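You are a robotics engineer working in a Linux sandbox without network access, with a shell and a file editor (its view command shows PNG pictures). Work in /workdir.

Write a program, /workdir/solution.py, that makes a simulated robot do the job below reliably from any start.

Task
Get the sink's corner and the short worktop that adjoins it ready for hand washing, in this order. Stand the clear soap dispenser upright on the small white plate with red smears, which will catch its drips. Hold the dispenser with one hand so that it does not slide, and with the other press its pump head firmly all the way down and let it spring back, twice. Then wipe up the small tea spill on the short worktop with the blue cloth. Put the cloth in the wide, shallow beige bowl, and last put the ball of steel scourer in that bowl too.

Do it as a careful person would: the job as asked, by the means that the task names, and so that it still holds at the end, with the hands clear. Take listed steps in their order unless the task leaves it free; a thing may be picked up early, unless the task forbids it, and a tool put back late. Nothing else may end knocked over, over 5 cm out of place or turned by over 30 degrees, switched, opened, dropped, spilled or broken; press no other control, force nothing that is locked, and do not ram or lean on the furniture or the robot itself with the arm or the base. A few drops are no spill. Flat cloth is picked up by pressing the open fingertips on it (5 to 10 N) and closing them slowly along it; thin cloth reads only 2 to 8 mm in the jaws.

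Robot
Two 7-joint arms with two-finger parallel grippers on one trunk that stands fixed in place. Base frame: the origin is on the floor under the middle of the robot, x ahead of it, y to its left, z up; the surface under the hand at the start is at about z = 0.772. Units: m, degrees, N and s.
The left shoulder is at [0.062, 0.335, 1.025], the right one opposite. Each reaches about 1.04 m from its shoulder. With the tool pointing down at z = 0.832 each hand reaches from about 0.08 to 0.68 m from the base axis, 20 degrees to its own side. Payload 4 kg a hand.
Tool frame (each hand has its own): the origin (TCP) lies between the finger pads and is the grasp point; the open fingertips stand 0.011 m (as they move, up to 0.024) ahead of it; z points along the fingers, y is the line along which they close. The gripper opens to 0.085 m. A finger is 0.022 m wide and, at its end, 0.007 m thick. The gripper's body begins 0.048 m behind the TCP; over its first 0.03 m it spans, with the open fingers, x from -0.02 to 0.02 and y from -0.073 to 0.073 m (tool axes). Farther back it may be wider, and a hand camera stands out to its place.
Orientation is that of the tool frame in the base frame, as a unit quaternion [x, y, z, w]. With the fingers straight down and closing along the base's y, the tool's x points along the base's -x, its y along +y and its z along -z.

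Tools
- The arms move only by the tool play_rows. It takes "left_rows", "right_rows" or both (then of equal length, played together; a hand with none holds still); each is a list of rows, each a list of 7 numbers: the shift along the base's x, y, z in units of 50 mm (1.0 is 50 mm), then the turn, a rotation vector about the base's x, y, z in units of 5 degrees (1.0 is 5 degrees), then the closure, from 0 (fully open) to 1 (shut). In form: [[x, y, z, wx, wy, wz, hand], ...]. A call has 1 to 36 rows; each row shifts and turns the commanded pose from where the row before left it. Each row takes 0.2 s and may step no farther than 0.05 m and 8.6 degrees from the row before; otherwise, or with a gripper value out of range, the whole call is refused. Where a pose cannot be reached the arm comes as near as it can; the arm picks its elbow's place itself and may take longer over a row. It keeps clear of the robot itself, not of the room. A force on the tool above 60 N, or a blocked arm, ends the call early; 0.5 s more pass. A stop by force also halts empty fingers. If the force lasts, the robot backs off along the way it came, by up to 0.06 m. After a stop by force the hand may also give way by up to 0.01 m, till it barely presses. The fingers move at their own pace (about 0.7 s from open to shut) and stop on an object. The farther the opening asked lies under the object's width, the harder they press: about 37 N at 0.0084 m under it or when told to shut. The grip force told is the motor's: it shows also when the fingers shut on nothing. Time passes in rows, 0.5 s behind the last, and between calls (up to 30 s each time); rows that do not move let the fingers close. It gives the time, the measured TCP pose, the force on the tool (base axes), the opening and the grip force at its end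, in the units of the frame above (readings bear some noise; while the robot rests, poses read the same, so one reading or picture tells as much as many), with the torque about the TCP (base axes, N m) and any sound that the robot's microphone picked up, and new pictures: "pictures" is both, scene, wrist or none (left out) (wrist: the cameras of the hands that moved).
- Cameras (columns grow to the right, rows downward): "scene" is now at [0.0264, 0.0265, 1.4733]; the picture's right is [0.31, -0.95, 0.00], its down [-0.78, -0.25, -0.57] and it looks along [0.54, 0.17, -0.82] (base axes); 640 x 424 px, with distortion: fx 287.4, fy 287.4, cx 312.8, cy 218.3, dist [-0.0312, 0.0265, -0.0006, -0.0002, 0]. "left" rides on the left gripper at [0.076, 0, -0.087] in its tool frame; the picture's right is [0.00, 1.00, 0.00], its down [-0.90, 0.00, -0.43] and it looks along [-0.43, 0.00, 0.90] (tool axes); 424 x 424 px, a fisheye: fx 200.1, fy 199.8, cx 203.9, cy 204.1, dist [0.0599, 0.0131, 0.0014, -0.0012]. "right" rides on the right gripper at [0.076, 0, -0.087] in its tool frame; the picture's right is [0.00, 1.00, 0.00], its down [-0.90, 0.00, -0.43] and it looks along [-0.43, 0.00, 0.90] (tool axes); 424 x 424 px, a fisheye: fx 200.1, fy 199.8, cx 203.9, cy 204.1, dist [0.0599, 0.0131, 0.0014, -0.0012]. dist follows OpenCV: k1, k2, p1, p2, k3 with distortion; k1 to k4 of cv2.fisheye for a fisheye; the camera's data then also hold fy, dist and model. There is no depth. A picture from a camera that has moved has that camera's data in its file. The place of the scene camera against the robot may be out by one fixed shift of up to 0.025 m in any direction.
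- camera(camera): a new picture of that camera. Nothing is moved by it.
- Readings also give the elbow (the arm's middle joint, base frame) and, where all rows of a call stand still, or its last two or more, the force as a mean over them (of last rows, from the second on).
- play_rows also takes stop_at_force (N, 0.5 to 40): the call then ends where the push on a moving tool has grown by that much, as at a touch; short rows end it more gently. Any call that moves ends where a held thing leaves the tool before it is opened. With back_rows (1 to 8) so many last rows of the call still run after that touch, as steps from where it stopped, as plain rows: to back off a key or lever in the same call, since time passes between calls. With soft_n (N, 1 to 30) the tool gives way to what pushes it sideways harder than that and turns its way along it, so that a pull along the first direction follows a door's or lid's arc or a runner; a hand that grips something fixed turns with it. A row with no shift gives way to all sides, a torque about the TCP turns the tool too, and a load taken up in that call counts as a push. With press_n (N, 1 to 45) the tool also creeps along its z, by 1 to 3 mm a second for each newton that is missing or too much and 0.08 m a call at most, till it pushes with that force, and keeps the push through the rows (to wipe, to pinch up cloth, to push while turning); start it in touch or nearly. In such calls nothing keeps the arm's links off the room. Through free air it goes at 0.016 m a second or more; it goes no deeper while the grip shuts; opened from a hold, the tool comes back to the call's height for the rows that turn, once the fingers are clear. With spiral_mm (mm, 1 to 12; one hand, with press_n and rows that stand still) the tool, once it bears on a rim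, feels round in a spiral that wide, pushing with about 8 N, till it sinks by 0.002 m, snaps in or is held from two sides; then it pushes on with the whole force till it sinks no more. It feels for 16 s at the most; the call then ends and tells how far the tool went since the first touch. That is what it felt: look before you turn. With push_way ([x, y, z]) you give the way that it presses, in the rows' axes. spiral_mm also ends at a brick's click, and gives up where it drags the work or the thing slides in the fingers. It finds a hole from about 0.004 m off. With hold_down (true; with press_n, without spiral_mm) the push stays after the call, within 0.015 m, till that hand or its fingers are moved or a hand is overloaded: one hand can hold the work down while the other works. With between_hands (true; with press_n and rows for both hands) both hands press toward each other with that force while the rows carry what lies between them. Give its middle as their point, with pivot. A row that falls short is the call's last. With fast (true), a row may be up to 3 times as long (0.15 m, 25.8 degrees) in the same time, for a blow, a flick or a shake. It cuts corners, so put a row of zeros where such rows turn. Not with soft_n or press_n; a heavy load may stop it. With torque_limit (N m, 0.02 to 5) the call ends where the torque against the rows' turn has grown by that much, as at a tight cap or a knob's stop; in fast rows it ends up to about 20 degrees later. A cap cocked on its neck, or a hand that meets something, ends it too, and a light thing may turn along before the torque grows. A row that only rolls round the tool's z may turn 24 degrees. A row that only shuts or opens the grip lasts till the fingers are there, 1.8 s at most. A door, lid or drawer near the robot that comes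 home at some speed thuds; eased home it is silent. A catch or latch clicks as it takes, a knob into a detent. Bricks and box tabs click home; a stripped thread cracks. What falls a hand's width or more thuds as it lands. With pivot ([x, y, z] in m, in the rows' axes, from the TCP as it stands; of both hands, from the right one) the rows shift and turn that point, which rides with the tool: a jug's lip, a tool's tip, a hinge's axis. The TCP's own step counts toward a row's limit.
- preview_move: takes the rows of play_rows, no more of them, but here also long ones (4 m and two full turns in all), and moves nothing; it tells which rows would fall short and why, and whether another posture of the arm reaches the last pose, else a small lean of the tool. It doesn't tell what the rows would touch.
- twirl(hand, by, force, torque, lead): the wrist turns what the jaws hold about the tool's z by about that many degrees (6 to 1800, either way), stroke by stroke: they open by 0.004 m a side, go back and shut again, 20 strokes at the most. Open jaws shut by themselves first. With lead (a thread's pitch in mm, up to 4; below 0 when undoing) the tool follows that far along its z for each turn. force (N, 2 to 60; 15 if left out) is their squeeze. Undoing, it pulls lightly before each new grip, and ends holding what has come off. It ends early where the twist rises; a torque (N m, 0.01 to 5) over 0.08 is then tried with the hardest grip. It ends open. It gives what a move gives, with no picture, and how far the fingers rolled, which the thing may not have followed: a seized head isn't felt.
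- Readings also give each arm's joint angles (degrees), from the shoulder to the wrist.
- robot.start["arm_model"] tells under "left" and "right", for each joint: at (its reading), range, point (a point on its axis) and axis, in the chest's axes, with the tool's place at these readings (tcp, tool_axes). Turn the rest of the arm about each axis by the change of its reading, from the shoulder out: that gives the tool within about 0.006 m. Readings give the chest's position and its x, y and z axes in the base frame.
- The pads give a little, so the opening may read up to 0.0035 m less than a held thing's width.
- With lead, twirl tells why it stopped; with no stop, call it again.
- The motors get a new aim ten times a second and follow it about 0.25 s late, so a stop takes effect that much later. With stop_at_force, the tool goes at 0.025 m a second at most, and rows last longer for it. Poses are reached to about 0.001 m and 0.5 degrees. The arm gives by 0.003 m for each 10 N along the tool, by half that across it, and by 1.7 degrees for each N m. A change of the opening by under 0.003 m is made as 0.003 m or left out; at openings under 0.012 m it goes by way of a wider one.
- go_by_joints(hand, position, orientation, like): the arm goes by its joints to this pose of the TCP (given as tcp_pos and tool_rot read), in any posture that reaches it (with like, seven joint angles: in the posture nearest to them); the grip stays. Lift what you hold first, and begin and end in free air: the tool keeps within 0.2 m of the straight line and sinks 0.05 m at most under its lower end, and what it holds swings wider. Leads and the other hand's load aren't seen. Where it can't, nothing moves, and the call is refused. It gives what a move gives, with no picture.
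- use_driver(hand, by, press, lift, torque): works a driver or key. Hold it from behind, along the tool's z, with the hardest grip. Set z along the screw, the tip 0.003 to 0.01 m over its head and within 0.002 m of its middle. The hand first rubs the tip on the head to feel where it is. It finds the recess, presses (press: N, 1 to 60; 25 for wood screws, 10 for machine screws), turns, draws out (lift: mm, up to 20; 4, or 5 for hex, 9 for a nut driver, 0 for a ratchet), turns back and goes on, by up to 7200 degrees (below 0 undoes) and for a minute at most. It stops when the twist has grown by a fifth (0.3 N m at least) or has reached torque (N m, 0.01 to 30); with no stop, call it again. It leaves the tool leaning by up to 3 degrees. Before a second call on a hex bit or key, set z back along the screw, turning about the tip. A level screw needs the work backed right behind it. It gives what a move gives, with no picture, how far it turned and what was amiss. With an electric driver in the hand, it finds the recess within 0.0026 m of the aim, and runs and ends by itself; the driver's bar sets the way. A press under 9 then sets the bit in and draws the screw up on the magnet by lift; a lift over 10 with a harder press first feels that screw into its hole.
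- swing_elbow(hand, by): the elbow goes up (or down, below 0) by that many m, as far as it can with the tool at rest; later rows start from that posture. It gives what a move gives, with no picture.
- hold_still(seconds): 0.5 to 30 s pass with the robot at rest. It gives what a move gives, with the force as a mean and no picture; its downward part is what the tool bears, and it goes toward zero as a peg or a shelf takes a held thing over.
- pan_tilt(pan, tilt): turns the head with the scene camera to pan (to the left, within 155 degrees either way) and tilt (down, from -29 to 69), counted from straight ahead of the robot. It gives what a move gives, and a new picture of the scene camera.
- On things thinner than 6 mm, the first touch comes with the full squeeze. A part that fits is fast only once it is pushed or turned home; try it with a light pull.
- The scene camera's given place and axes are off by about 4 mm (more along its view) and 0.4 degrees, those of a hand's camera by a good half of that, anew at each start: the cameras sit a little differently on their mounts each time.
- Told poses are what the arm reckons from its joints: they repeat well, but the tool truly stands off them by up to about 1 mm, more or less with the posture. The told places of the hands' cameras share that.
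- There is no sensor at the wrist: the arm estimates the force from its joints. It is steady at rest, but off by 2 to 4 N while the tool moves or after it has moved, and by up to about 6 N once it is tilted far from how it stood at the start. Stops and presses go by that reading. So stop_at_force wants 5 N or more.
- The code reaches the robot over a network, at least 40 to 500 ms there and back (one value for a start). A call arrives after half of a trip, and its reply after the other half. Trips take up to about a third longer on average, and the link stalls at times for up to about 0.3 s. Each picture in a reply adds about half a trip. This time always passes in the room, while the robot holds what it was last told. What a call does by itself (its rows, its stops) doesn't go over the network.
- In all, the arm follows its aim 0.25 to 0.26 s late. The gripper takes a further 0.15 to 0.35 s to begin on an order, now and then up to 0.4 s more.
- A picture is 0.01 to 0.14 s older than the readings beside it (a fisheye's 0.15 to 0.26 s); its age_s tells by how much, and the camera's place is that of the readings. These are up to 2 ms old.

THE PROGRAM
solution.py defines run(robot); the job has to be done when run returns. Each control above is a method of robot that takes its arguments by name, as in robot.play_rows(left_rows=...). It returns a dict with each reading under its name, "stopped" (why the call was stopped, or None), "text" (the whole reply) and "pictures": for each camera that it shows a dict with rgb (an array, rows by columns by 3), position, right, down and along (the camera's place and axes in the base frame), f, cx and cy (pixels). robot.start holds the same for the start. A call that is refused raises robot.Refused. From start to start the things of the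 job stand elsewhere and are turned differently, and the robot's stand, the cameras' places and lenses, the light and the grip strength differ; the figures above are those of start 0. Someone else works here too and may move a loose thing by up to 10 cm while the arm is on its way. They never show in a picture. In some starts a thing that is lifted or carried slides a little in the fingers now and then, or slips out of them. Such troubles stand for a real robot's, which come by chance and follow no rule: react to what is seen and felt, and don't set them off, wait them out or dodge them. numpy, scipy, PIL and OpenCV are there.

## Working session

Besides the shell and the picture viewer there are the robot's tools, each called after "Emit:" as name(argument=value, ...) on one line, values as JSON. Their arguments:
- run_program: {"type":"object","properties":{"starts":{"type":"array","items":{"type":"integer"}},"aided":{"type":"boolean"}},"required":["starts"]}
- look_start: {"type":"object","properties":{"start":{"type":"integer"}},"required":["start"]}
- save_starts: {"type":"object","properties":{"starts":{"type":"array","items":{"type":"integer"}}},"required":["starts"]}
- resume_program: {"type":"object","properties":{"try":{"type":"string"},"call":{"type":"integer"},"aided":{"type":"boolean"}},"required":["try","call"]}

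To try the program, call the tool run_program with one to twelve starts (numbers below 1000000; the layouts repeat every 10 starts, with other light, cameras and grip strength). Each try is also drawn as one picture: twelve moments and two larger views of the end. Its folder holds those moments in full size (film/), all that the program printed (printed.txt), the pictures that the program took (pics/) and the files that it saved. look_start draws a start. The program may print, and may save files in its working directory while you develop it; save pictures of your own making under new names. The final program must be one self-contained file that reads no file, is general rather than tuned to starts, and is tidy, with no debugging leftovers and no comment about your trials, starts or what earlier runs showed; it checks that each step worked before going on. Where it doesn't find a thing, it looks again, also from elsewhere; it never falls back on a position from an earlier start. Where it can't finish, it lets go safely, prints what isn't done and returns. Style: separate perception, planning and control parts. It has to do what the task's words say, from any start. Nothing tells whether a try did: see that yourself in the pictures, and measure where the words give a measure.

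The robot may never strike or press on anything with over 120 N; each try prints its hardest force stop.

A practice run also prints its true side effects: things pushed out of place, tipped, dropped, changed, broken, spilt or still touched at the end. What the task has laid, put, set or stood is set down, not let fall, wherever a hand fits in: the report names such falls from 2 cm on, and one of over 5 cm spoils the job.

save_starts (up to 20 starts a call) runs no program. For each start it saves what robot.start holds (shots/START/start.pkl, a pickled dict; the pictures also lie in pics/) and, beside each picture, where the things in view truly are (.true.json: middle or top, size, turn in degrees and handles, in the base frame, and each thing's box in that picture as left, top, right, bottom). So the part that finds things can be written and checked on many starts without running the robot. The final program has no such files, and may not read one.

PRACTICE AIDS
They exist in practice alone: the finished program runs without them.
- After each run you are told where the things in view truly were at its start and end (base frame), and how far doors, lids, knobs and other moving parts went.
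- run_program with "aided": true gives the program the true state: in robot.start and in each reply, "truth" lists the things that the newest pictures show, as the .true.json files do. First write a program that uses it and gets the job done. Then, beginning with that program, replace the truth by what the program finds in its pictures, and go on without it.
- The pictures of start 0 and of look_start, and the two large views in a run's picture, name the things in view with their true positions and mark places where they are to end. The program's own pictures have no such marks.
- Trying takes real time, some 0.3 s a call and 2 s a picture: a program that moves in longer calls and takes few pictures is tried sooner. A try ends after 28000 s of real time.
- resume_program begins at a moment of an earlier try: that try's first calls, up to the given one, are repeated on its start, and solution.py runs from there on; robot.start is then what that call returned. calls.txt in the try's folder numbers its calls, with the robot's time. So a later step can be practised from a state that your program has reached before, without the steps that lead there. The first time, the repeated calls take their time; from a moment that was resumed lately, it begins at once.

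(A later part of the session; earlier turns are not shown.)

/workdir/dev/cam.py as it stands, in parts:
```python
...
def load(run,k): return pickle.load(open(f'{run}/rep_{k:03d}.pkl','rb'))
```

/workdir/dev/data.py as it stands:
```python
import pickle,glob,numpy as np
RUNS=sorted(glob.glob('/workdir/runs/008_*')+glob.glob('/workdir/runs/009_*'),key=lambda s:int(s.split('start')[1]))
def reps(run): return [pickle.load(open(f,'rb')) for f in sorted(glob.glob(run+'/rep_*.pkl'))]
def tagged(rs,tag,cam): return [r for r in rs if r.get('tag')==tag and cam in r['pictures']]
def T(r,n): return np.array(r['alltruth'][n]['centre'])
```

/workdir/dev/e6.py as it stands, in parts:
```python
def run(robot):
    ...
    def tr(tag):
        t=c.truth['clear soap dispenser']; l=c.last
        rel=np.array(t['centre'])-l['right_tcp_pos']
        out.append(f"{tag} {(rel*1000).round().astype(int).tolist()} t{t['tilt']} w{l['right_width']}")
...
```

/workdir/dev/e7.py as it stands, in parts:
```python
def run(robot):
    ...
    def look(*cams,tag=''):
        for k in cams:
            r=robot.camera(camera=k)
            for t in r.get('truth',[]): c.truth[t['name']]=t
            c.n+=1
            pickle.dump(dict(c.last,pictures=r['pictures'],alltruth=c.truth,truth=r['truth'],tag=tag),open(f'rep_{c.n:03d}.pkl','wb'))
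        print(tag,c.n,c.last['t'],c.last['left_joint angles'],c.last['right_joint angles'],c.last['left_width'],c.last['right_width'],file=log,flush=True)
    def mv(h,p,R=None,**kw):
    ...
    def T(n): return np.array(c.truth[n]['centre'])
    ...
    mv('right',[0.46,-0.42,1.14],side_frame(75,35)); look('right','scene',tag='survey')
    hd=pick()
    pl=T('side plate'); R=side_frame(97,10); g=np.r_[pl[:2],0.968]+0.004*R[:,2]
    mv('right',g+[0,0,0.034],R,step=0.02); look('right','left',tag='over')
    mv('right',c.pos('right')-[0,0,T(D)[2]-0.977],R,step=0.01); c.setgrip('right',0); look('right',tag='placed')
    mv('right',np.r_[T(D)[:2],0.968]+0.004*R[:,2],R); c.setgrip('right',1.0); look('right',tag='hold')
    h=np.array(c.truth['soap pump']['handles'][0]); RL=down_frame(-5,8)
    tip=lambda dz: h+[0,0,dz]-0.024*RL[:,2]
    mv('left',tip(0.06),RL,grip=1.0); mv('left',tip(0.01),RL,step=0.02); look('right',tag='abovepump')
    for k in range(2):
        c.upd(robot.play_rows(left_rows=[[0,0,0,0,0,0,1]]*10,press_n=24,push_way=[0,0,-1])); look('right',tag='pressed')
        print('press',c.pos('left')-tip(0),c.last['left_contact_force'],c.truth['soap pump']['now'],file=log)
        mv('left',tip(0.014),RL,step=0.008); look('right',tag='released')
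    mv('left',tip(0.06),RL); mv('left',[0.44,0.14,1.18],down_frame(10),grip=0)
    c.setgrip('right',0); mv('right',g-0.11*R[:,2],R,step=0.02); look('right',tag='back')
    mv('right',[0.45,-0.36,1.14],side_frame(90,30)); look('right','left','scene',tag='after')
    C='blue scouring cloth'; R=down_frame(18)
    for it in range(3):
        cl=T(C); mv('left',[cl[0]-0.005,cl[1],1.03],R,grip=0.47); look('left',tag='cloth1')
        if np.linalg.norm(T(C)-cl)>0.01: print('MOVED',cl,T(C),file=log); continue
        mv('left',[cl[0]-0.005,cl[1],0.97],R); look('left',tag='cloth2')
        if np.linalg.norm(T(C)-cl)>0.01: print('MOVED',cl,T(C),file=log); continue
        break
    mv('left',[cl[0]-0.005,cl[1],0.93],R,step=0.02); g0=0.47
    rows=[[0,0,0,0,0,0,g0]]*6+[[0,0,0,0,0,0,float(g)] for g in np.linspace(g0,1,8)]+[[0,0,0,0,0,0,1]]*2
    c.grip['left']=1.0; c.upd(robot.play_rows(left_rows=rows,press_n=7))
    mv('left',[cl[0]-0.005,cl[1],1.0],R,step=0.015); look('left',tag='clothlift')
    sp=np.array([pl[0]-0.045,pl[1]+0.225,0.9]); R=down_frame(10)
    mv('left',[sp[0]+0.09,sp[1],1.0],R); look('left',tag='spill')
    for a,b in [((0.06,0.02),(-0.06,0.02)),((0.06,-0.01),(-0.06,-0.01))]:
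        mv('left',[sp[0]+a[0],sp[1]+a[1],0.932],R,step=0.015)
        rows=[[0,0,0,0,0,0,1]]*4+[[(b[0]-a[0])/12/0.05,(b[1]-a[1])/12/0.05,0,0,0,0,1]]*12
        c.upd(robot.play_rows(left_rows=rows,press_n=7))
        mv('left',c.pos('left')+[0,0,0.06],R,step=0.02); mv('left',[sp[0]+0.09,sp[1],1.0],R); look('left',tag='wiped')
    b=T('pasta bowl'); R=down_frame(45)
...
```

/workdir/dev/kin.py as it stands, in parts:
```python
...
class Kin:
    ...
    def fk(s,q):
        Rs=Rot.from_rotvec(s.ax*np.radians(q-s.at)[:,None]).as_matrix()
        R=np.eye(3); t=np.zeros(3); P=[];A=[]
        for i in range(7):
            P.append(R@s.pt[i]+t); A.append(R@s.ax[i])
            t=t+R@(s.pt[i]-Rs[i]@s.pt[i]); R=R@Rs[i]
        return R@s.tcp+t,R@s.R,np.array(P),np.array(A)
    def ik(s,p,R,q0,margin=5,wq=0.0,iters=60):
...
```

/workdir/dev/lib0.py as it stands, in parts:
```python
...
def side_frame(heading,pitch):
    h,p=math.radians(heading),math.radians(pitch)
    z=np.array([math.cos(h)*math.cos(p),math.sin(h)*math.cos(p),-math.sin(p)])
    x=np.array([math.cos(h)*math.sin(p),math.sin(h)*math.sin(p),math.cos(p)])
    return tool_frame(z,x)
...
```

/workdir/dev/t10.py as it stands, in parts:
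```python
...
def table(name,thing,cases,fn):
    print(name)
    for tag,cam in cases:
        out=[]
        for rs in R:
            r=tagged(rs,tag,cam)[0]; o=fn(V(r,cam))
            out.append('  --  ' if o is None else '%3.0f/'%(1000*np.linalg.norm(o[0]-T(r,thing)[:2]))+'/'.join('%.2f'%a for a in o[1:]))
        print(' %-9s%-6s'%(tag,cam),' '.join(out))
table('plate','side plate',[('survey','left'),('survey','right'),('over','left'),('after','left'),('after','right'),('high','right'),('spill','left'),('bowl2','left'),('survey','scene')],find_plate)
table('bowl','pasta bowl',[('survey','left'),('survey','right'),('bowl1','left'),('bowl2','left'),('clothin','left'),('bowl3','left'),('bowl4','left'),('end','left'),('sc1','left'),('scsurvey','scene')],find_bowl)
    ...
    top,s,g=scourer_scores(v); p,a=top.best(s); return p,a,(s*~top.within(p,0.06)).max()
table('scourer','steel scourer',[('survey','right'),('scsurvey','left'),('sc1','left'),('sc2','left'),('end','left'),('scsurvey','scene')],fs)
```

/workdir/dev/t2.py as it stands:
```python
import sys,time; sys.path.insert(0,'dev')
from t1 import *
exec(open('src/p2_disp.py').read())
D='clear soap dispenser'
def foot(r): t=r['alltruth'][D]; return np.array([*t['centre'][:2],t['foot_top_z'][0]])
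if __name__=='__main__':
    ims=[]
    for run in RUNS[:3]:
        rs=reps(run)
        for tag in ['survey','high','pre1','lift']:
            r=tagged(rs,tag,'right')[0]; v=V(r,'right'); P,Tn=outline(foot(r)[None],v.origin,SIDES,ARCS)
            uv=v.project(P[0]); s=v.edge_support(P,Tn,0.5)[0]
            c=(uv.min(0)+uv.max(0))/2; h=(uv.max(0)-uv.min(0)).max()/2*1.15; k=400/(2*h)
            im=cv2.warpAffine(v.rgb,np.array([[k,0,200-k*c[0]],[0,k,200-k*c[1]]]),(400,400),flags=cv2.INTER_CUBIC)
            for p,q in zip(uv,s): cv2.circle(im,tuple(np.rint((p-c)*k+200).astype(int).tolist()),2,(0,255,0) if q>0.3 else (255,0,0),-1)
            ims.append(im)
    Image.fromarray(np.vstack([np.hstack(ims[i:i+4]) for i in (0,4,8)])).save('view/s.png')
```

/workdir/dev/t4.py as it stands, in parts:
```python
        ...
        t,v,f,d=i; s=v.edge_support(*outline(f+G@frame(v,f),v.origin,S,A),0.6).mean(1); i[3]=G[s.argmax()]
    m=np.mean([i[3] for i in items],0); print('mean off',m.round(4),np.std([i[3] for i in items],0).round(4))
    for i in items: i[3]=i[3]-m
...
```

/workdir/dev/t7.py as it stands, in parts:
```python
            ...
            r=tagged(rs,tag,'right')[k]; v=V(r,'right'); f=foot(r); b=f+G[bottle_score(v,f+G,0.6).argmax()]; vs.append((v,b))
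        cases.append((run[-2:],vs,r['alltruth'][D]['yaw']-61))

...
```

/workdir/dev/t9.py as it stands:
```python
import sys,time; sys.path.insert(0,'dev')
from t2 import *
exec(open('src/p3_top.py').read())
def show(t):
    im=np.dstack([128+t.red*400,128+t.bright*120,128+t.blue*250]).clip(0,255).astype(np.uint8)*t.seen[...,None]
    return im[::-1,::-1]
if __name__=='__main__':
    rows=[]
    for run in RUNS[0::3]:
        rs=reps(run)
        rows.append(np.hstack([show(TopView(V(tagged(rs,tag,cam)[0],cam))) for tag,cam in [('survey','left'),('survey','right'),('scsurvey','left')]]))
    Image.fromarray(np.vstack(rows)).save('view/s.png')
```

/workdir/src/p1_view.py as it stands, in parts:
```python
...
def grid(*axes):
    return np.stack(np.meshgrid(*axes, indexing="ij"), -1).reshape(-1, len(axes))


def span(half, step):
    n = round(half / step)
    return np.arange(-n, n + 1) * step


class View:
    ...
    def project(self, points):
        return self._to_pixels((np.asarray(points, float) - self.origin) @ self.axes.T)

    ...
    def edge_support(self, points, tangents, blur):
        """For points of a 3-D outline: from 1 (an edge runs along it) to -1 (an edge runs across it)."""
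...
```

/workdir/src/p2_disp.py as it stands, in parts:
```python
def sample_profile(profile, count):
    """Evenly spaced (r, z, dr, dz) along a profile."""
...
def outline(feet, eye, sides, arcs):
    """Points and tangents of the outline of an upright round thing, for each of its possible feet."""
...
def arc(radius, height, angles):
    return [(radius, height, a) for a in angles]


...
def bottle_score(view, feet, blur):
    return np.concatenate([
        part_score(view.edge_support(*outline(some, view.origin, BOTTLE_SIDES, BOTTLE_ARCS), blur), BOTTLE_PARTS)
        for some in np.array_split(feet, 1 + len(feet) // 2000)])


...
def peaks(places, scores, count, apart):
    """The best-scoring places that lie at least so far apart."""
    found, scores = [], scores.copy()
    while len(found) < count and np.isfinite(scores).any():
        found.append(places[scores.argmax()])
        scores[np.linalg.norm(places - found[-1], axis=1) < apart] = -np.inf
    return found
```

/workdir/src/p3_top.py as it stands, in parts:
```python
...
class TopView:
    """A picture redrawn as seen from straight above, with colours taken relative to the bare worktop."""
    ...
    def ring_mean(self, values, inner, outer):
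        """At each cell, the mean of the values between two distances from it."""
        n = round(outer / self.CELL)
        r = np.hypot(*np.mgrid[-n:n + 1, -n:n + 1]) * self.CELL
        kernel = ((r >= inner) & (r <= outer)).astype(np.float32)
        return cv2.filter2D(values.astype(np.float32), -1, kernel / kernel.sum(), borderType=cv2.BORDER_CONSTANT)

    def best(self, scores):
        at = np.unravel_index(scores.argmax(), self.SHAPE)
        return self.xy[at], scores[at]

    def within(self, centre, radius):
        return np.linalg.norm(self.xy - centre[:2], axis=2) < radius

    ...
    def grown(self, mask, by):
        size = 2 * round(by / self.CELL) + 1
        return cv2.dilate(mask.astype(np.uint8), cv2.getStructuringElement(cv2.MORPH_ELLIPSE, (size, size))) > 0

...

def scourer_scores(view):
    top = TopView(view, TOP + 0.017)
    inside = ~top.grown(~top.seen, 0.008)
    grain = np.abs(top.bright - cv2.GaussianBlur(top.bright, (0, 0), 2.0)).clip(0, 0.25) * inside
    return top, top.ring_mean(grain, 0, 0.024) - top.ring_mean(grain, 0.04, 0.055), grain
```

```bash
cd /workdir && cat > dev/t11.py <<'E'
import sys,time; sys.path.insert(0,'dev')
from t9 import *
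rows=[[],[],[]]
for run in RUNS:
    rs=reps(run)
    for k,tag in enumerate(['scsurvey','sc1','sc2']):
        r=tagged(rs,tag,'left')[0]; v=V(r,'left'); t=r['alltruth']['steel scourer']; c=np.array(t['centre'])
        X,Y=np.meshgrid(-span(0.06,0.0007),-span(0.06,0.0007),indexing='ij')
        uv=v.project(np.dstack([c[0]+X,c[1]+Y,0*X+0.917])).astype(np.float32); im=cv2.remap(v.rgb,uv[...,0],uv[...,1],cv2.INTER_CUBIC)
        cv2.circle(im,(86,86),2,(255,0,0),-1); cv2.circle(im,(86,86),43,(255,0,0),1); rows[k].append(im)
    print(t, tagged(rs,'sclift','left')[0]['left_width'])
Image.fromarray(np.vstack([np.hstack(r) for r in rows])).save('view/s.png')
E
python dev/t11.py
```

```text
{'name': 'steel scourer', 'centre': [0.697, 0.202, 0.912], 'size': [0.062, 0.05, 0.025], 'yaw': -26.0, 'tilt': 0, 'foot_top_z': [0.9, 0.925]} 0.052
{'name': 'steel scourer', 'centre': [0.735, 0.08, 0.912], 'size': [0.062, 0.05, 0.025], 'yaw': -45.0, 'tilt': 0, 'foot_top_z': [0.9, 0.925]} 0.0532
{'name': 'steel scourer', 'centre': [0.775, 0.059, 0.912], 'size': [0.062, 0.05, 0.025], 'yaw': -130.0, 'tilt': 0, 'foot_top_z': [0.9, 0.925]} 0.0566
{'name': 'steel scourer', 'centre': [0.731, 0.018, 0.912], 'size': [0.062, 0.05, 0.025], 'yaw': -82.0, 'tilt': 0, 'foot_top_z': [0.9, 0.925]} 0.0607
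{'name': 'steel scourer', 'centre': [0.752, 0.07, 0.912], 'size': [0.062, 0.05, 0.025], 'yaw': 139.0, 'tilt': 0, 'foot_top_z': [0.9, 0.925]} 0.0537
{'name': 'steel scourer', 'centre': [0.685, -0.041, 0.912], 'size': [0.062, 0.05, 0.025], 'yaw': -109.0, 'tilt': 0, 'foot_top_z': [0.9, 0.925]} 0.0589
{'name': 'steel scourer', 'centre': [0.705, 0.065, 0.912], 'size': [0.062, 0.05, 0.025], 'yaw': 34.0, 'tilt': 0, 'foot_top_z': [0.9, 0.925]} 0.0531
{'name': 'steel scourer', 'centre': [0.741, 0.174, 0.912], 'size': [0.062, 0.05, 0.025], 'yaw': 169.0, 'tilt': 0, 'foot_top_z': [0.9, 0.925]} 0.0488
{'name': 'steel scourer', 'centre': [0.774, 0.016, 0.912], 'size': [0.062, 0.05, 0.025], 'yaw': 96.0, 'tilt': 0, 'foot_top_z': [0.9, 0.925]} 0.0612
{'name': 'steel scourer', 'centre': [0.773, 0.112, 0.912], 'size': [0.062, 0.05, 0.025], 'yaw': 121.0, 'tilt': 0, 'foot_top_z': [0.9, 0.925]} 0.0587
```

View /workdir/view/s.png

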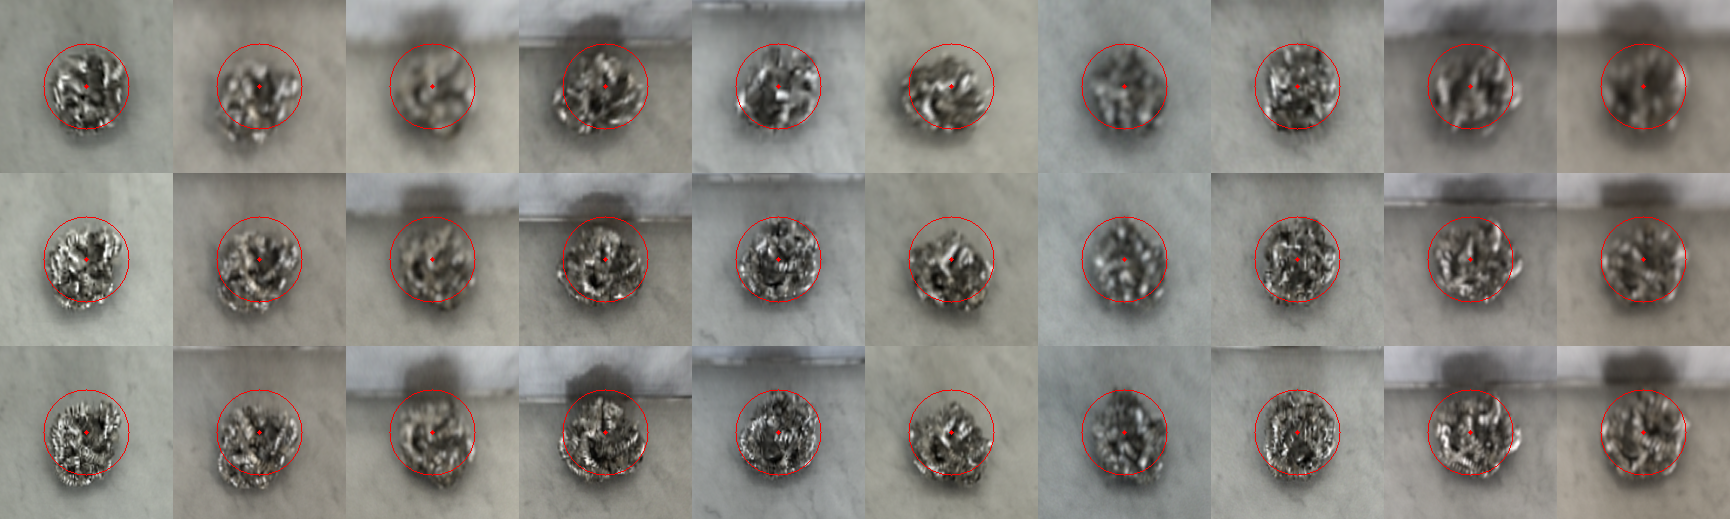

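```bash
cd /workdir && python - <<'E'
s=open('src/p3_top.py').read()
a=s.index("def scourer_scores")
s=s[:a]+'''def find_scourer(view, height=TOP + 0.013, near=None):
    """The centre of a small patch of strong texture without a direction."""
    top = TopView(view, height)
    inside = ~top.grown(~top.seen, 0.006)
    gx, gy = np.gradient(cv2.GaussianBlur(top.bright, (0, 0), 0.7))
    weight = inside / (gx * gx + gy * gy + 0.06 ** 2)
    xx, yy, xy = (top.ring_mean(g * weight, 0, 0.009) for g in (gx * gx, gy * gy, gx * gy))
    grain = xx + yy - np.hypot(xx - yy, 2 * xy)
    scores = top.ring_mean(grain, 0, 0.024) - 2 * top.ring_mean(grain, 0.045, 0.065)
    centre, score = top.best(scores if near is None else scores * top.within(near, 0.15))
    second = (scores*~top.within(centre,0.06)).max()
    patch = top.within(centre, 0.045) & (grain > 0.4 * grain[top.within(centre, 0.02)].mean())
    return top.xy[patch].mean(0), score, second
'''
open('src/p3_top.py','w').write(s)
s=open('dev/t10.py').read()
s=s[:s.index("table('plate'")]+"table('scourer','steel scourer',[('survey','right'),('after','right'),('scsurvey','left'),('sc1','left'),('sc2','left'),('end','left'),('scsurvey','scene'),('sclift','left'),('clothin','left')],find_scourer)\n"
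open('dev/t12.py','w').write(s)
E
python dev/t12.py
```

```text
scourer
 survey   right   12/0.15/0.13   3/0.35/0.15   2/0.31/0.12   6/0.40/0.17  14/0.40/0.22   2/0.35/0.15   5/0.23/0.09   3/0.23/0.16   9/0.28/0.25   5/0.32/0.19
 after    right    6/0.25/0.10   4/0.35/0.24   7/0.25/0.14   5/0.35/0.22   9/0.44/0.20   3/0.40/0.12   5/0.23/0.15  12/0.22/0.17   2/0.29/0.23   4/0.32/0.24
 scsurvey left     2/0.56/0.21   9/0.53/0.19   3/0.37/0.18   4/0.49/0.21   2/0.47/0.21   6/0.53/0.20   4/0.40/0.17   1/0.57/0.17   7/0.34/0.18   4/0.37/0.18
 sc1      left     4/0.62/0.20   5/0.54/0.12   5/0.42/0.11   3/0.48/0.12   2/0.59/0.13   7/0.55/0.13   3/0.49/0.10   1/0.57/0.17   6/0.44/0.14   2/0.40/0.12
 sc2      left     4/0.61/0.20   6/0.55/0.14   2/0.44/0.08   3/0.49/0.12   3/0.53/0.11   6/0.55/0.08   3/0.50/0.05   2/0.51/0.15   8/0.43/0.08   6/0.39/0.12
 end      left     5/0.53/0.22   1/0.49/0.17   5/0.45/0.24   6/0.50/0.11   7/0.53/0.23   5/0.41/0.23   2/0.43/0.18   8/0.44/0.24   8/0.47/0.24   5/0.44/0.09
 scsurvey scene   11/0.54/0.25  18/0.47/0.34  14/0.32/0.24  30/0.31/0.29  16/0.40/0.23  34/0.51/0.21   7/0.43/0.30   7/0.47/0.30  19/0.37/0.31  23/0.36/0.23
 sclift   left    67/0.36/0.26  63/0.29/0.22  70/0.32/0.21  70/0.22/0.15 120/0.32/0.23  76/0.26/0.10 122/0.26/0.19  72/0.36/0.29  81/0.25/0.12  84/0.22/0.16
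 clothin  left    19/0.56/0.22 569/0.18/0.09 581/0.23/0.08 377/0.16/0.10 555/0.23/0.07 521/0.21/0.09 518/0.18/0.07 517/0.24/0.09 605/0.24/0.11 277/0.08/0.07
```

```bash
cd /workdir && cat > dev/t13.py <<'E'
import sys,time; sys.path.insert(0,'dev')
from t9 import *
rows=[[] for _ in range(6)]
for run in RUNS:
    rs=reps(run); pl=T(tagged(rs,'survey','left')[0],'side plate'); c=pl[:2]+[-0.045,0.225]
    for k,(tag,j) in enumerate([('spill',0),('wiped',0),('wiped',1)]):
        r=tagged(rs,tag,'left')[j]; v=V(r,'left'); t=TopView(v,TOP); i=((c-t.CORNER)/t.CELL).astype(int); sl=np.s_[i[0]-43:i[0]+43,i[1]-43:i[1]+43]
        X,Y=np.meshgrid(-span(0.0855,0.001),-span(0.0855,0.001),indexing='ij')
        uv=v.project(np.dstack([c[0]+X,c[1]+Y,0*X+0.9])).astype(np.float32); rows[2*k].append(cv2.resize(cv2.remap(v.rgb,uv[...,0],uv[...,1],cv2.INTER_CUBIC),(172,172)))
        d=(t.red-t.blue)[sl]; im=cv2.applyColorMap((d*600+60).clip(0,255).astype(np.uint8),cv2.COLORMAP_TURBO)[...,::-1]
        rows[2*k+1].append(cv2.resize(im[::-1,::-1],(172,172)))
        if k==0: m=t.is_tan&t.within(c,0.06); print(run[-2:],np.median(t.red[m]).round(2),np.median(t.blue[m]).round(2),np.median(t.bright[m]).round(2),m.sum()*0.04,end=' ')
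        else: print(np.sort(d.ravel())[[-1,-5]].round(2),end=' ')
    print()
Image.fromarray(np.vstack([np.hstack(r) for r in rows])).save('view/s.png')
E
python dev/t13.py
```

```text
10 0.08 -0.21 -0.31 19.68 [0.13 0.12] [0.01 0.  ] 
11 0.07 -0.21 -0.29 20.52 [0.14 0.14] [0. 0.] 
12 0.08 -0.22 -0.31 20.76 [0.14 0.14] [0.02 0.01] 
13 0.07 -0.21 -0.28 20.52 [0.15 0.15] [0.02 0.02] 
14 0.07 -0.21 -0.29 19.8 [0.14 0.14] [0.01 0.01] 
15 0.08 -0.21 -0.33 20.68 [0.17 0.16] [0.03 0.02] 
16 0.06 -0.18 -0.27 10.0 [0.13 0.12] [0.01 0.01] 
17 0.06 -0.18 -0.28 10.84 [0.13 0.12] [0.01 0.  ] 
18 0.08 -0.21 -0.31 20.2 [0.15 0.14] [0.01 0.01] 
19 0.06 -0.18 -0.34 11.68 [0.35 0.33] [0.35 0.32] 
```

View /workdir/view/s.png

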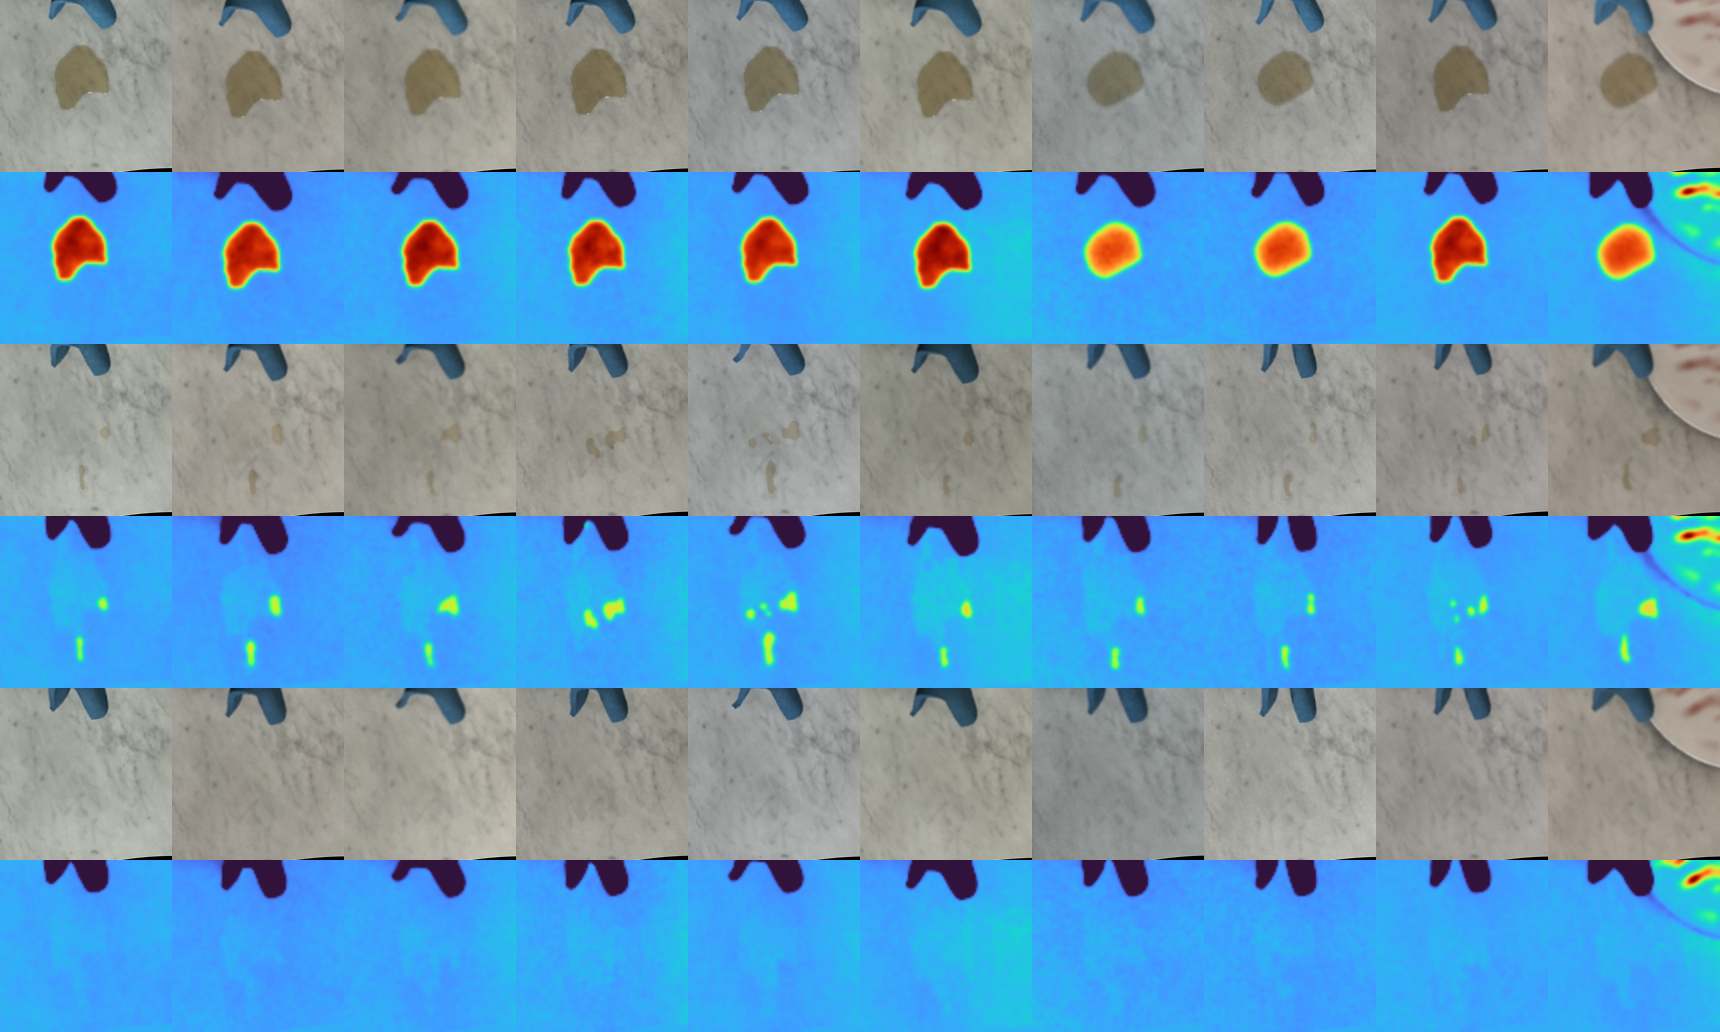

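```bash
cd /workdir && grep -h -i -m3 -A3 "fall short" runs/*/printed.txt | cut -c1-900 | head -20; cat > dev/k2.py <<'E'
import sys; sys.path.insert(0,'dev')
exec(open('dev/kin.py').read())
from data import *
st=pickle.load(open('shots/0/start.pkl','rb')); K=Kin(st,'right'); print(K.rng.tolist())
q0=np.array([-46.0, 52.3, -28.1, 105.0, -60, 70.1, 146.1]); p,R,P,A=K.fk(q0); print(((P-p)@R).round(3)[4:])
for y in (-0.36,-0.28,-0.2,-0.13,-0.08,-0.03,0.06):
    line='y %.2f '%y
    for x in (0.33,0.38,0.43,0.48,0.53,0.58,0.63,0.68,0.74):
        ok=[]
        for h in range(10,140,5):
            R=side_frame(h,10); g=np.array([x,y,0.962]); good=True; q=q0
            for t in (g-0.14*R[:,2]+[0,0,0.03],g-0.08*R[:,2],g):
                q,e=K.ik(t,R,q,margin=3); good&=e<1e-3
                if not good: break
            if good and (g-0.3*R[:,2])[0]<0.56: ok.append(h)
        line+=' %3d-%3d'%(min(ok),max(ok)) if ok else '   --   '
    print(line)
E
python dev/k2.py
```

```text
{'stopped': None, 'text': 'left hand would fall short: row 1 (row 1: joint 6 at its end (1 is at the shoulder); short by 0.331 m and 0.0 degrees; no clear posture reaches the last pose from here)', 'left hand would fall short': 'row 1 (row 1: joint 6 at its end (1 is at the shoulder); short by 0.331 m and 0.0 degrees; no clear posture reaches the last pose from here)', 'truth': [{'name': 'clear soap dispenser', 'centre': [0.447, -0.03, 0.978], 'size': [0.064, 0.064, 0.143], 'yaw': 138.0, 'tilt': 0, 'foot_top_z': [0.906, 1.049]}, {'name': 'side plate', 'centre': [0.447, -0.03, 0.91], 'size': [0.2, 0.197, 0.02], 'yaw': -90.0, 'tilt': 0, 'foot_top_z': [0.9, 0.92]}, {'name': 'soap pump', 'centre': [0.449, -0.022, 1.062], 'handles': [[0.447, -0.03, 1.068]], 'moves': 'slides', 'axis': [0.0, 0.0, -1.0], 'now':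 -0.0, 'shut_open': [0.0, 0.009]}, {'name': 'blue scouring cloth', 'centre': [0.594, 0
 t 26.3 left [0.4472, -0.0293, 1.1683] F [1.6, -0.4, 0.1] T [0.1, 0.33, -0.23] w 0.0 ff 23.9 q [60.8, 24.9, 31.5, 55.3, -12.1, 93.1, 175.5] elb [0.153, 0.1762, 1.405]
above 27.7 [0.4464, -0.0302, 1.103] 0.0 [-0.2, -1.2, 0.7] | [0.447, -0.03, 0.978] 0 138.0 -0.0 [[0.447, -0.03, 1.068]] 
press 29.0 [0.4462, -0.0306, 1.1016] 0.0 [0.5, -1.6, -0.1] | [0.447, -0.03, 0.978] 0 138.0 -0.0 [[0.447, -0.03, 1.068]] 
[[-175.0, 175.0], [-126.0, 126.0], [-175.0, 175.0], [2.0, 145.0], [-175.0, 175.0], [-117.0, 117.0], [-175.0, 175.0]]
[[ 0.082 -0.056 -0.346]
 [-0.    -0.    -0.31 ]
 [ 0.    -0.    -0.142]]
y -0.36   50-105  45-100  40-100  35- 95  30- 90  30- 85  25- 75  20- 65  10- 50
y -0.28   65-120  60-115  50-110  45-105  40- 95  40- 85  35- 75  25- 65  15- 50
y -0.20   80-135  70-125  60-115  55-105  55- 95  45- 85  40- 75  35- 65  20- 50
y -0.13   85-135  75-125  65-115  60-105  60- 95  50- 85  45- 75  35- 65  20- 50
y -0.08   90-135  80-125  70-115  70-105  60- 95  55- 85  45- 75  35- 65  25- 50
y -0.03   90-135  80-125  75-115  70-105  60- 95  55- 85  45- 75  35- 65  30- 50
y 0.06   90-135  10-125  10-115  10-105  65- 95  55- 85  45- 75  35- 65  30- 50
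```

```bash
cd /workdir && cat >> src/p2_disp.py <<'E'


def refine_bottle(view, foot, reach, below, above):
    for step, shifts in [(0.002, (span(reach, 0.002), span(reach, 0.002), np.arange(-below, above + 1e-6, 0.002))),
                         (0.0005, (span(0.002, 0.0005),) * 2 + (span(0.001, 0.0005),))]:
        feet = foot + grid(*shifts)
        pixels = step * view.focal[0] / np.linalg.norm(foot + 0.1 * UP - view.origin)
        scores = bottle_score(view, feet, round(max(0.6, 0.4 * pixels), 1))
        foot = feet[scores.argmax()]
    return foot, scores.max()


def find_bottle(view, around, reach, z=TOP):
    feet = np.r_[around[:2], z] + grid(span(reach, 0.003), span(reach, 0.003), [0])
    feet = feet[np.linalg.norm(feet[:, :2] - view.origin[:2], axis=1) > 0.045]
    pixels = 0.003 * view.focal[0] / np.linalg.norm(np.r_[around[:2], z + 0.1] - view.origin)
    rough = peaks(feet, bottle_score(view, feet, round(max(1.0, 0.4 * pixels), 1)), 6, 0.025)
    fits = sorted((refine_bottle(view, f, 0.006, 0.002, 0.002) for f in rough), key=lambda fit: -fit[1])
    rival = max([s for f, s in fits if np.linalg.norm(f - fits[0][0]) > 0.04], default=0)
    return fits[0][0], fits[0][1], rival

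HEAD_SIDES = sample_profile([(0.0065, 0.1545), (0.0065, 0.159)], 3)
HEAD_ARCS = np.array(arc(0.0065, 0.154, range(-45, 46, 15)) + arc(0.0105, 0.1605, range(-60, 61, 15)))
def pump_depth(view, foot):
    depths = np.arange(-0.002, 0.0111, 0.00025)
    s = view.edge_support(*outline(foot - depths[:, None] * UP, view.origin, HEAD_SIDES, HEAD_ARCS), 0.8).mean(1)
    return depths[s.argmax()], s.max(), s[np.abs(depths-depths[s.argmax()])>0.004].max()
E
cat > dev/t14.py <<'E'
import sys,time; sys.path.insert(0,'dev')
from t9 import *
R=[reps(run) for run in RUNS]
print([tagged(rs,t,'left')[-1]['left_width'] for rs in R for t in ('clothlift','wiped')])
for tag,cam,k in [('survey','right',1),('high','right',1),('pre2','right',0),('pre2','right',1),('at','right',0),('at','right',1),('back','right',0),('over','left',0),('after','left',0)]:
    out=[]; t0=time.time()
    for rs in R:
        r=tagged(rs,tag,cam)[k]; f=foot(r); p,s,q=find_bottle(V(r,cam),f+[0.011,-0.007,0],0.13,f[2]); out.append('%3.0f/%.2f/%.2f'%(1000*np.linalg.norm((p-f)[:2]),s,q))
    print('%-7s'%tag,' '.join(out),round(time.time()-t0))
for tag,k in [('at',1),('lift',1),('over',0),('placed',0),('hold',0),('pressed',0)]:
    out=[]
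    for rs in R:
        r=tagged(rs,tag,'right')[k]; f=foot(r); Rm=Rotation.from_quat(r['right_tool_rot']).as_matrix(); g=np.array(r['right_tcp_pos'])-0.004*Rm[:,2]-0.062*UP
        p,s=refine_bottle(V(r,'right'),g,0.008,0.044,0.004); e=1000*(p-f); out.append('%2.0f,%2.0f,%4.1f/%.2f'%(e[0],e[1],e[2],s))
    print('%-7s'%tag,' '.join(out))
for tag,k in [('hold',0),('abovepump',0),('pressed',0),('released',0),('pressed',1),('released',1)]:
    out=[]
    for rs in R:
        r=tagged(rs,'hold','right')[0]; p,s=refine_bottle(V(r,'right'),foot(r),0.008,0.004,0.004)
        r=tagged(rs,tag,'right')[k]; d,s,q=pump_depth(V(r,'right'),p); out.append('%4.1f/%.2f/%.2f'%(1000*d,s,q))
    print('%-9s'%tag,' '.join(out))
E
python dev/t14.py
```

```text
[0.0067, 0.0064, 0.0077, 0.0077, 0.0076, 0.0076, 0.0076, 0.0071, 0.0081, 0.0076, 0.0072, 0.0072, 0.0072, 0.0067, 0.0069, 0.0069, 0.0076, 0.0076, 0.002, 0.002]
survey    1/0.26/0.13   5/0.32/0.11   3/0.39/0.10   2/0.37/0.12   6/0.34/0.11   1/0.30/0.11   6/0.23/0.10   5/0.37/0.11   3/0.27/0.10   1/0.26/0.12 2
high      4/0.35/0.11   3/0.35/0.11   4/0.38/0.12   1/0.27/0.11   2/0.35/0.11   2/0.33/0.13   1/0.33/0.10   3/0.41/0.11   4/0.23/0.10   1/0.33/0.14 2
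pre2      1/0.45/0.16   1/0.50/0.18   6/0.49/0.15   3/0.46/0.12   2/0.44/0.14   1/0.46/0.14   1/0.41/0.15   4/0.48/0.16   3/0.38/0.15   1/0.48/0.16 2
pre2      1/0.40/0.15   2/0.51/0.14   1/0.50/0.14   1/0.37/0.16   2/0.41/0.15   1/0.47/0.15   1/0.41/0.15   2/0.42/0.15   2/0.40/0.14   1/0.45/0.16 2
at        1/0.21/0.16   2/0.26/0.14   2/0.26/0.12   5/0.23/0.15   1/0.20/0.14   2/0.25/0.16   1/0.23/0.13   1/0.23/0.14   2/0.21/0.15   2/0.23/0.16 3
at        2/0.22/0.18   3/0.24/0.17   3/0.25/0.15   4/0.22/0.17   2/0.21/0.17   1/0.26/0.15   1/0.26/0.14   3/0.26/0.15   1/0.18/0.11   1/0.20/0.14 2
back      1/0.47/0.16   1/0.50/0.14   4/0.47/0.19   4/0.47/0.16   3/0.39/0.15   1/0.42/0.16   1/0.47/0.15   2/0.45/0.16   2/0.38/0.13   1/0.47/0.15 2
over      6/0.36/0.18   3/0.39/0.20   5/0.30/0.17   5/0.42/0.19   5/0.42/0.20   4/0.38/0.16   8/0.32/0.17   2/0.38/0.18   7/0.35/0.19   1/0.27/0.19 2
after     7/0.32/0.18   5/0.27/0.18   6/0.19/0.16   6/0.34/0.19   2/0.33/0.18   4/0.32/0.20   5/0.21/0.18   1/0.27/0.17   3/0.26/0.19   4/0.33/0.17 1
at       1, 1,-2.9/0.22  0, 2,-1.3/0.24  1, 3,-2.2/0.24  2, 4,-2.6/0.23  1,-2, 3.9/0.23 -1,-1, 0.3/0.26 -1,-0,-0.3/0.26  1, 2,-0.5/0.26 -2,-0,-1.7/0.17 -1, 2,-0.7/0.20
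lift     0, 1,-0.0/0.16  1,-1, 0.3/0.16 -0, 4,-1.6/0.23  2, 4,-2.6/0.18  0,-2, 5.5/0.20 -1,-1,-0.6/0.24 -0, 0,-0.0/0.21  0, 1, 0.1/0.22 -1,-1,-1.1/0.14  1,-1, 2.2/0.12
over    -0, 1,-2.0/0.18  0, 2,-1.2/0.21 -2, 3,-1.6/0.19 -1, 4,-1.9/0.20  1,-2, 3.7/0.17 -0,-1,-0.4/0.19 -0, 1,-1.1/0.18 -2, 3, 0.7/0.19 -1,-0,-0.9/0.14 -1, 3,-0.4/0.12
placed   1, 1,-2.8/0.19  1, 3,-0.4/0.21 -2, 5,-2.0/0.21 -1, 5,-2.3/0.22  1,-1, 3.7/0.19  0,-3, 0.1/0.19  0,-0, 0.4/0.19 -1, 3,-0.1/0.20 -1,-1,-1.0/0.16 -0, 1, 0.8/0.14
hold     0, 1,-2.4/0.17  0, 1,-0.7/0.18 -1, 1,-0.4/0.18 -0, 4,-1.9/0.19  1,-1, 4.8/0.17  0,-2, 0.2/0.17 -1, 2,-0.9/0.16 -1, 2,-0.0/0.18 -2, 1,-1.1/0.14 -0, 1, 0.8/0.19
pressed  0, 1,-2.4/0.14  1, 1,-0.8/0.15 -2, 3,-1.5/0.15 -0, 4,-2.0/0.16  1,-2, 4.7/0.15  0,-2, 0.2/0.14 -1, 2,-1.0/0.15 -0, 1,-0.1/0.17 -2, 1,-0.7/0.12 -0, 2,-0.2/0.15
hold      -0.5/0.70/0.10 -0.5/0.70/0.11 -0.5/0.62/0.07 -0.2/0.72/0.17  1.3/0.53/0.02  0.0/0.64/0.10  1.5/0.47/0.19  0.7/0.55/0.22  1.0/0.38/0.12  0.7/0.65/0.02
abovepump -0.5/0.68/0.13 -0.5/0.70/0.10 -0.5/0.63/0.07 -0.2/0.70/0.16  1.3/0.54/0.02  0.0/0.65/0.11  1.5/0.44/0.19  0.7/0.53/0.20  1.3/0.37/0.12  0.7/0.65/0.07
pressed    8.8/0.62/0.29  8.8/0.60/0.29  8.8/0.62/0.28  9.0/0.63/0.22 10.5/0.38/0.21  9.0/0.59/0.32 11.0/0.41/0.31  9.8/0.43/0.30 10.5/0.21/0.12  9.8/0.69/0.31
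released   0.3/0.62/0.11  0.7/0.67/0.12  1.5/0.62/0.20 -0.2/0.69/0.10  1.7/0.49/-0.00  2.0/0.63/0.21  2.0/0.45/0.20  0.7/0.51/0.21  3.3/0.36/0.32  2.0/0.56/0.04
pressed    8.8/0.58/0.30  8.8/0.61/0.29  8.8/0.65/0.25  9.0/0.64/0.24 10.5/0.37/0.22  9.0/0.62/0.35 10.8/0.45/0.30  9.8/0.44/0.34 10.8/0.18/0.14  9.8/0.66/0.30
released   0.0/0.66/0.12 -0.2/0.67/0.13  1.5/0.65/0.21  0.5/0.65/0.11  1.7/0.47/-0.02  2.0/0.58/0.19  2.0/0.49/0.22  1.0/0.54/0.21  3.0/0.31/0.20  2.3/0.64/0.07
```

```bash
cd /workdir && cat > dev/t15.py <<'E'
import sys,time; sys.path.insert(0,'dev')
from t9 import *
R=[reps(run) for run in RUNS]
print([r['alltruth']['soap pump']['now'] for rs in R for r in tagged(rs,'released','right')])
print([round(foot(r)[2],4) for rs in R for r in tagged(rs,'hold','right')+tagged(rs,'released','right')[:1]])
items=[]
for rs in R:
    for tag in ['at','lift','carry','over','placed','hold','abovepump']:
        for r in tagged(rs,tag,'right'): items.append([tag,V(r,'right'),foot(r),np.zeros(3),id(rs)])
p=dict(r0=0.0307,r1=0.0298,r2=0.0267,r3=0.019,rc=0.0148,zc0=0.1235,zc1=0.1414,rt=0.006,rs=0.0042,rn=0.0065,rc0=0.0148,rc1=0.0136,zn=0.154,zh=0.1605,rh=0.0105,zt=0.1625,rr=0.008,zr=0.144)
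def model(p):
    S=np.vstack([sample_profile([(p['r0'],0.09),(p['r1'],0.1),(p['r2'],0.108),(p['r3'],0.116)],6),sample_profile([(p['rc'],0.124),(p['rc'],0.139)],6),sample_profile([(p['rt'],0.097),(p['rt'],0.115)],3),sample_profile([(p['rs'],0.146),(p['rs'],0.152)],2),sample_profile([(p['rn'],0.1545),(p['rn'],0.158)],1)])
    A=np.array(arc(p['rc0'],p['zc0'],range(-60,61,15))+arc(p['rc1'],p['zc1'],range(-60,61,20))+arc(p['rn'],p['zn'],(-30,0,30))+arc(p['rh'],p['zh'],(-45,-15,15,45))+arc(p['rh'],p['zt'],(-30,0,30))+arc(p['rr'],p['zr'],(-30,0,30)))
    return S,A
def frame(v,f):
    e=(f-v.origin)*[1,1,0]; e/=np.linalg.norm(e); return np.array([e,np.cross(UP,e),UP])
def total(p):
    S,A=model(p); return np.mean([v.edge_support(*outline((f+d@frame(v,f))[None],v.origin,S,A),1.0)[0] for t,v,f,d,_ in items],0)
G=grid(span(0.005,0.001),span(0.004,0.0004),span(0.006,0.0004))
for it in range(3):
    S,A=model(p)
    for i in items:
        t,v,f,d,_=i; s=v.edge_support(*outline(f+G@frame(v,f),v.origin,S,A),1.0).mean(1); i[3]=G[s.argmax()]
    m=np.mean([i[3] for i in items],0); print('mean off',m.round(4),np.std([i[3] for i in items],0).round(4),'within run',np.mean([np.std([i[3] for i in items if i[4]==id(rs)],0) for rs in R],0).round(4))
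    for i in items: i[3]=i[3]-m
    best=total(p).mean()
    for step in (0.0005,0.0002):
        for k in p:
            for sg in (1,-1):
                while True:
                    q=dict(p); q[k]+=sg*step; s=total(q).mean()
                    if s>best: best,p=s,q
                    else: break
    print(best,{k:round(x,4) for k,x in p.items()})
print(total(p).round(2))
E
python dev/t15.py
```

```text
[0.0006, 0.0004, 0.001, 0.0003, 0.002, 0.0021, -0.0, 0.0007, 0.0006, 0.0006, 0.0022, 0.0022, 0.0001, 0.0002, 0.0, 0.0004, 0.0016, 0.0017, 0.0011, 0.0016]
[np.float64(0.906), np.float64(0.906), np.float64(0.906), np.float64(0.906), np.float64(0.906), np.float64(0.906), np.float64(0.906), np.float64(0.906), np.float64(0.906), np.float64(0.906), np.float64(0.906), np.float64(0.906), np.float64(0.906), np.float64(0.906), np.float64(0.906), np.float64(0.906), np.float64(0.906), np.float64(0.906), np.float64(0.9), np.float64(0.9)]
mean off [ 0.0007  0.0001 -0.0004] [0.0016 0.0009 0.0016] within run [0.0004 0.0003 0.0003]
0.4534116366293833 {'r0': 0.0344, 'r1': 0.0286, 'r2': 0.0275, 'r3': 0.02, 'rc': 0.0148, 'zc0': 0.1233, 'zc1': 0.1412, 'rt': 0.0062, 'rs': 0.0042, 'rn': 0.0063, 'rc0': 0.0148, 'rc1': 0.0132, 'zn': 0.1535, 'zh': 0.1602, 'rh': 0.0091, 'zt': 0.162, 'rr': 0.0045, 'zr': 0.144}
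mean off [ 0.0001  0.0001 -0.    ] [0.0016 0.0009 0.0016] within run [0.0004 0.0003 0.0003]
0.4578833055564296 {'r0': 0.0342, 'r1': 0.0286, 'r2': 0.0277, 'r3': 0.02, 'rc': 0.0148, 'zc0': 0.1233, 'zc1': 0.1412, 'rt': 0.0062, 'rs': 0.0042, 'rn': 0.0063, 'rc0': 0.0148, 'rc1': 0.0132, 'zn': 0.1535, 'zh': 0.1602, 'rh': 0.0088, 'zt': 0.162, 'rr': 0.0054, 'zr': 0.1442}
mean off [ 0.0001  0.0001 -0.    ] [0.0016 0.0009 0.0016] within run [0.0003 0.0003 0.0003]
0.45821624807932193 {'r0': 0.0342, 'r1': 0.0286, 'r2': 0.0277, 'r3': 0.02, 'rc': 0.0148, 'zc0': 0.1233, 'zc1': 0.1412, 'rt': 0.0062, 'rs': 0.0042, 'rn': 0.0063, 'rc0': 0.0148, 'rc1': 0.0132, 'zn': 0.1535, 'zh': 0.1602, 'rh': 0.0088, 'zt': 0.162, 'rr': 0.0059, 'zr': 0.1442}
[ 0.23  0.32  0.52  0.41  0.44  0.45  0.73  0.74  0.74  0.74  0.74  0.76
  0.38  0.55  0.36  0.63  0.61  0.26  0.17  0.34  0.45  0.49  0.45  0.45
  0.32  0.4   0.42  0.48  0.49  0.54  0.4   0.43  0.53  0.66  0.6   0.58
  0.74  0.69  0.5   0.    0.64  0.59  0.3   0.18 -0.06  0.62  0.56  0.53
  0.2   0.22  0.27  0.13  0.53  0.58  0.48  0.51  0.61  0.59  0.62  0.25
  0.35  0.38  0.3   0.31  0.31]
```

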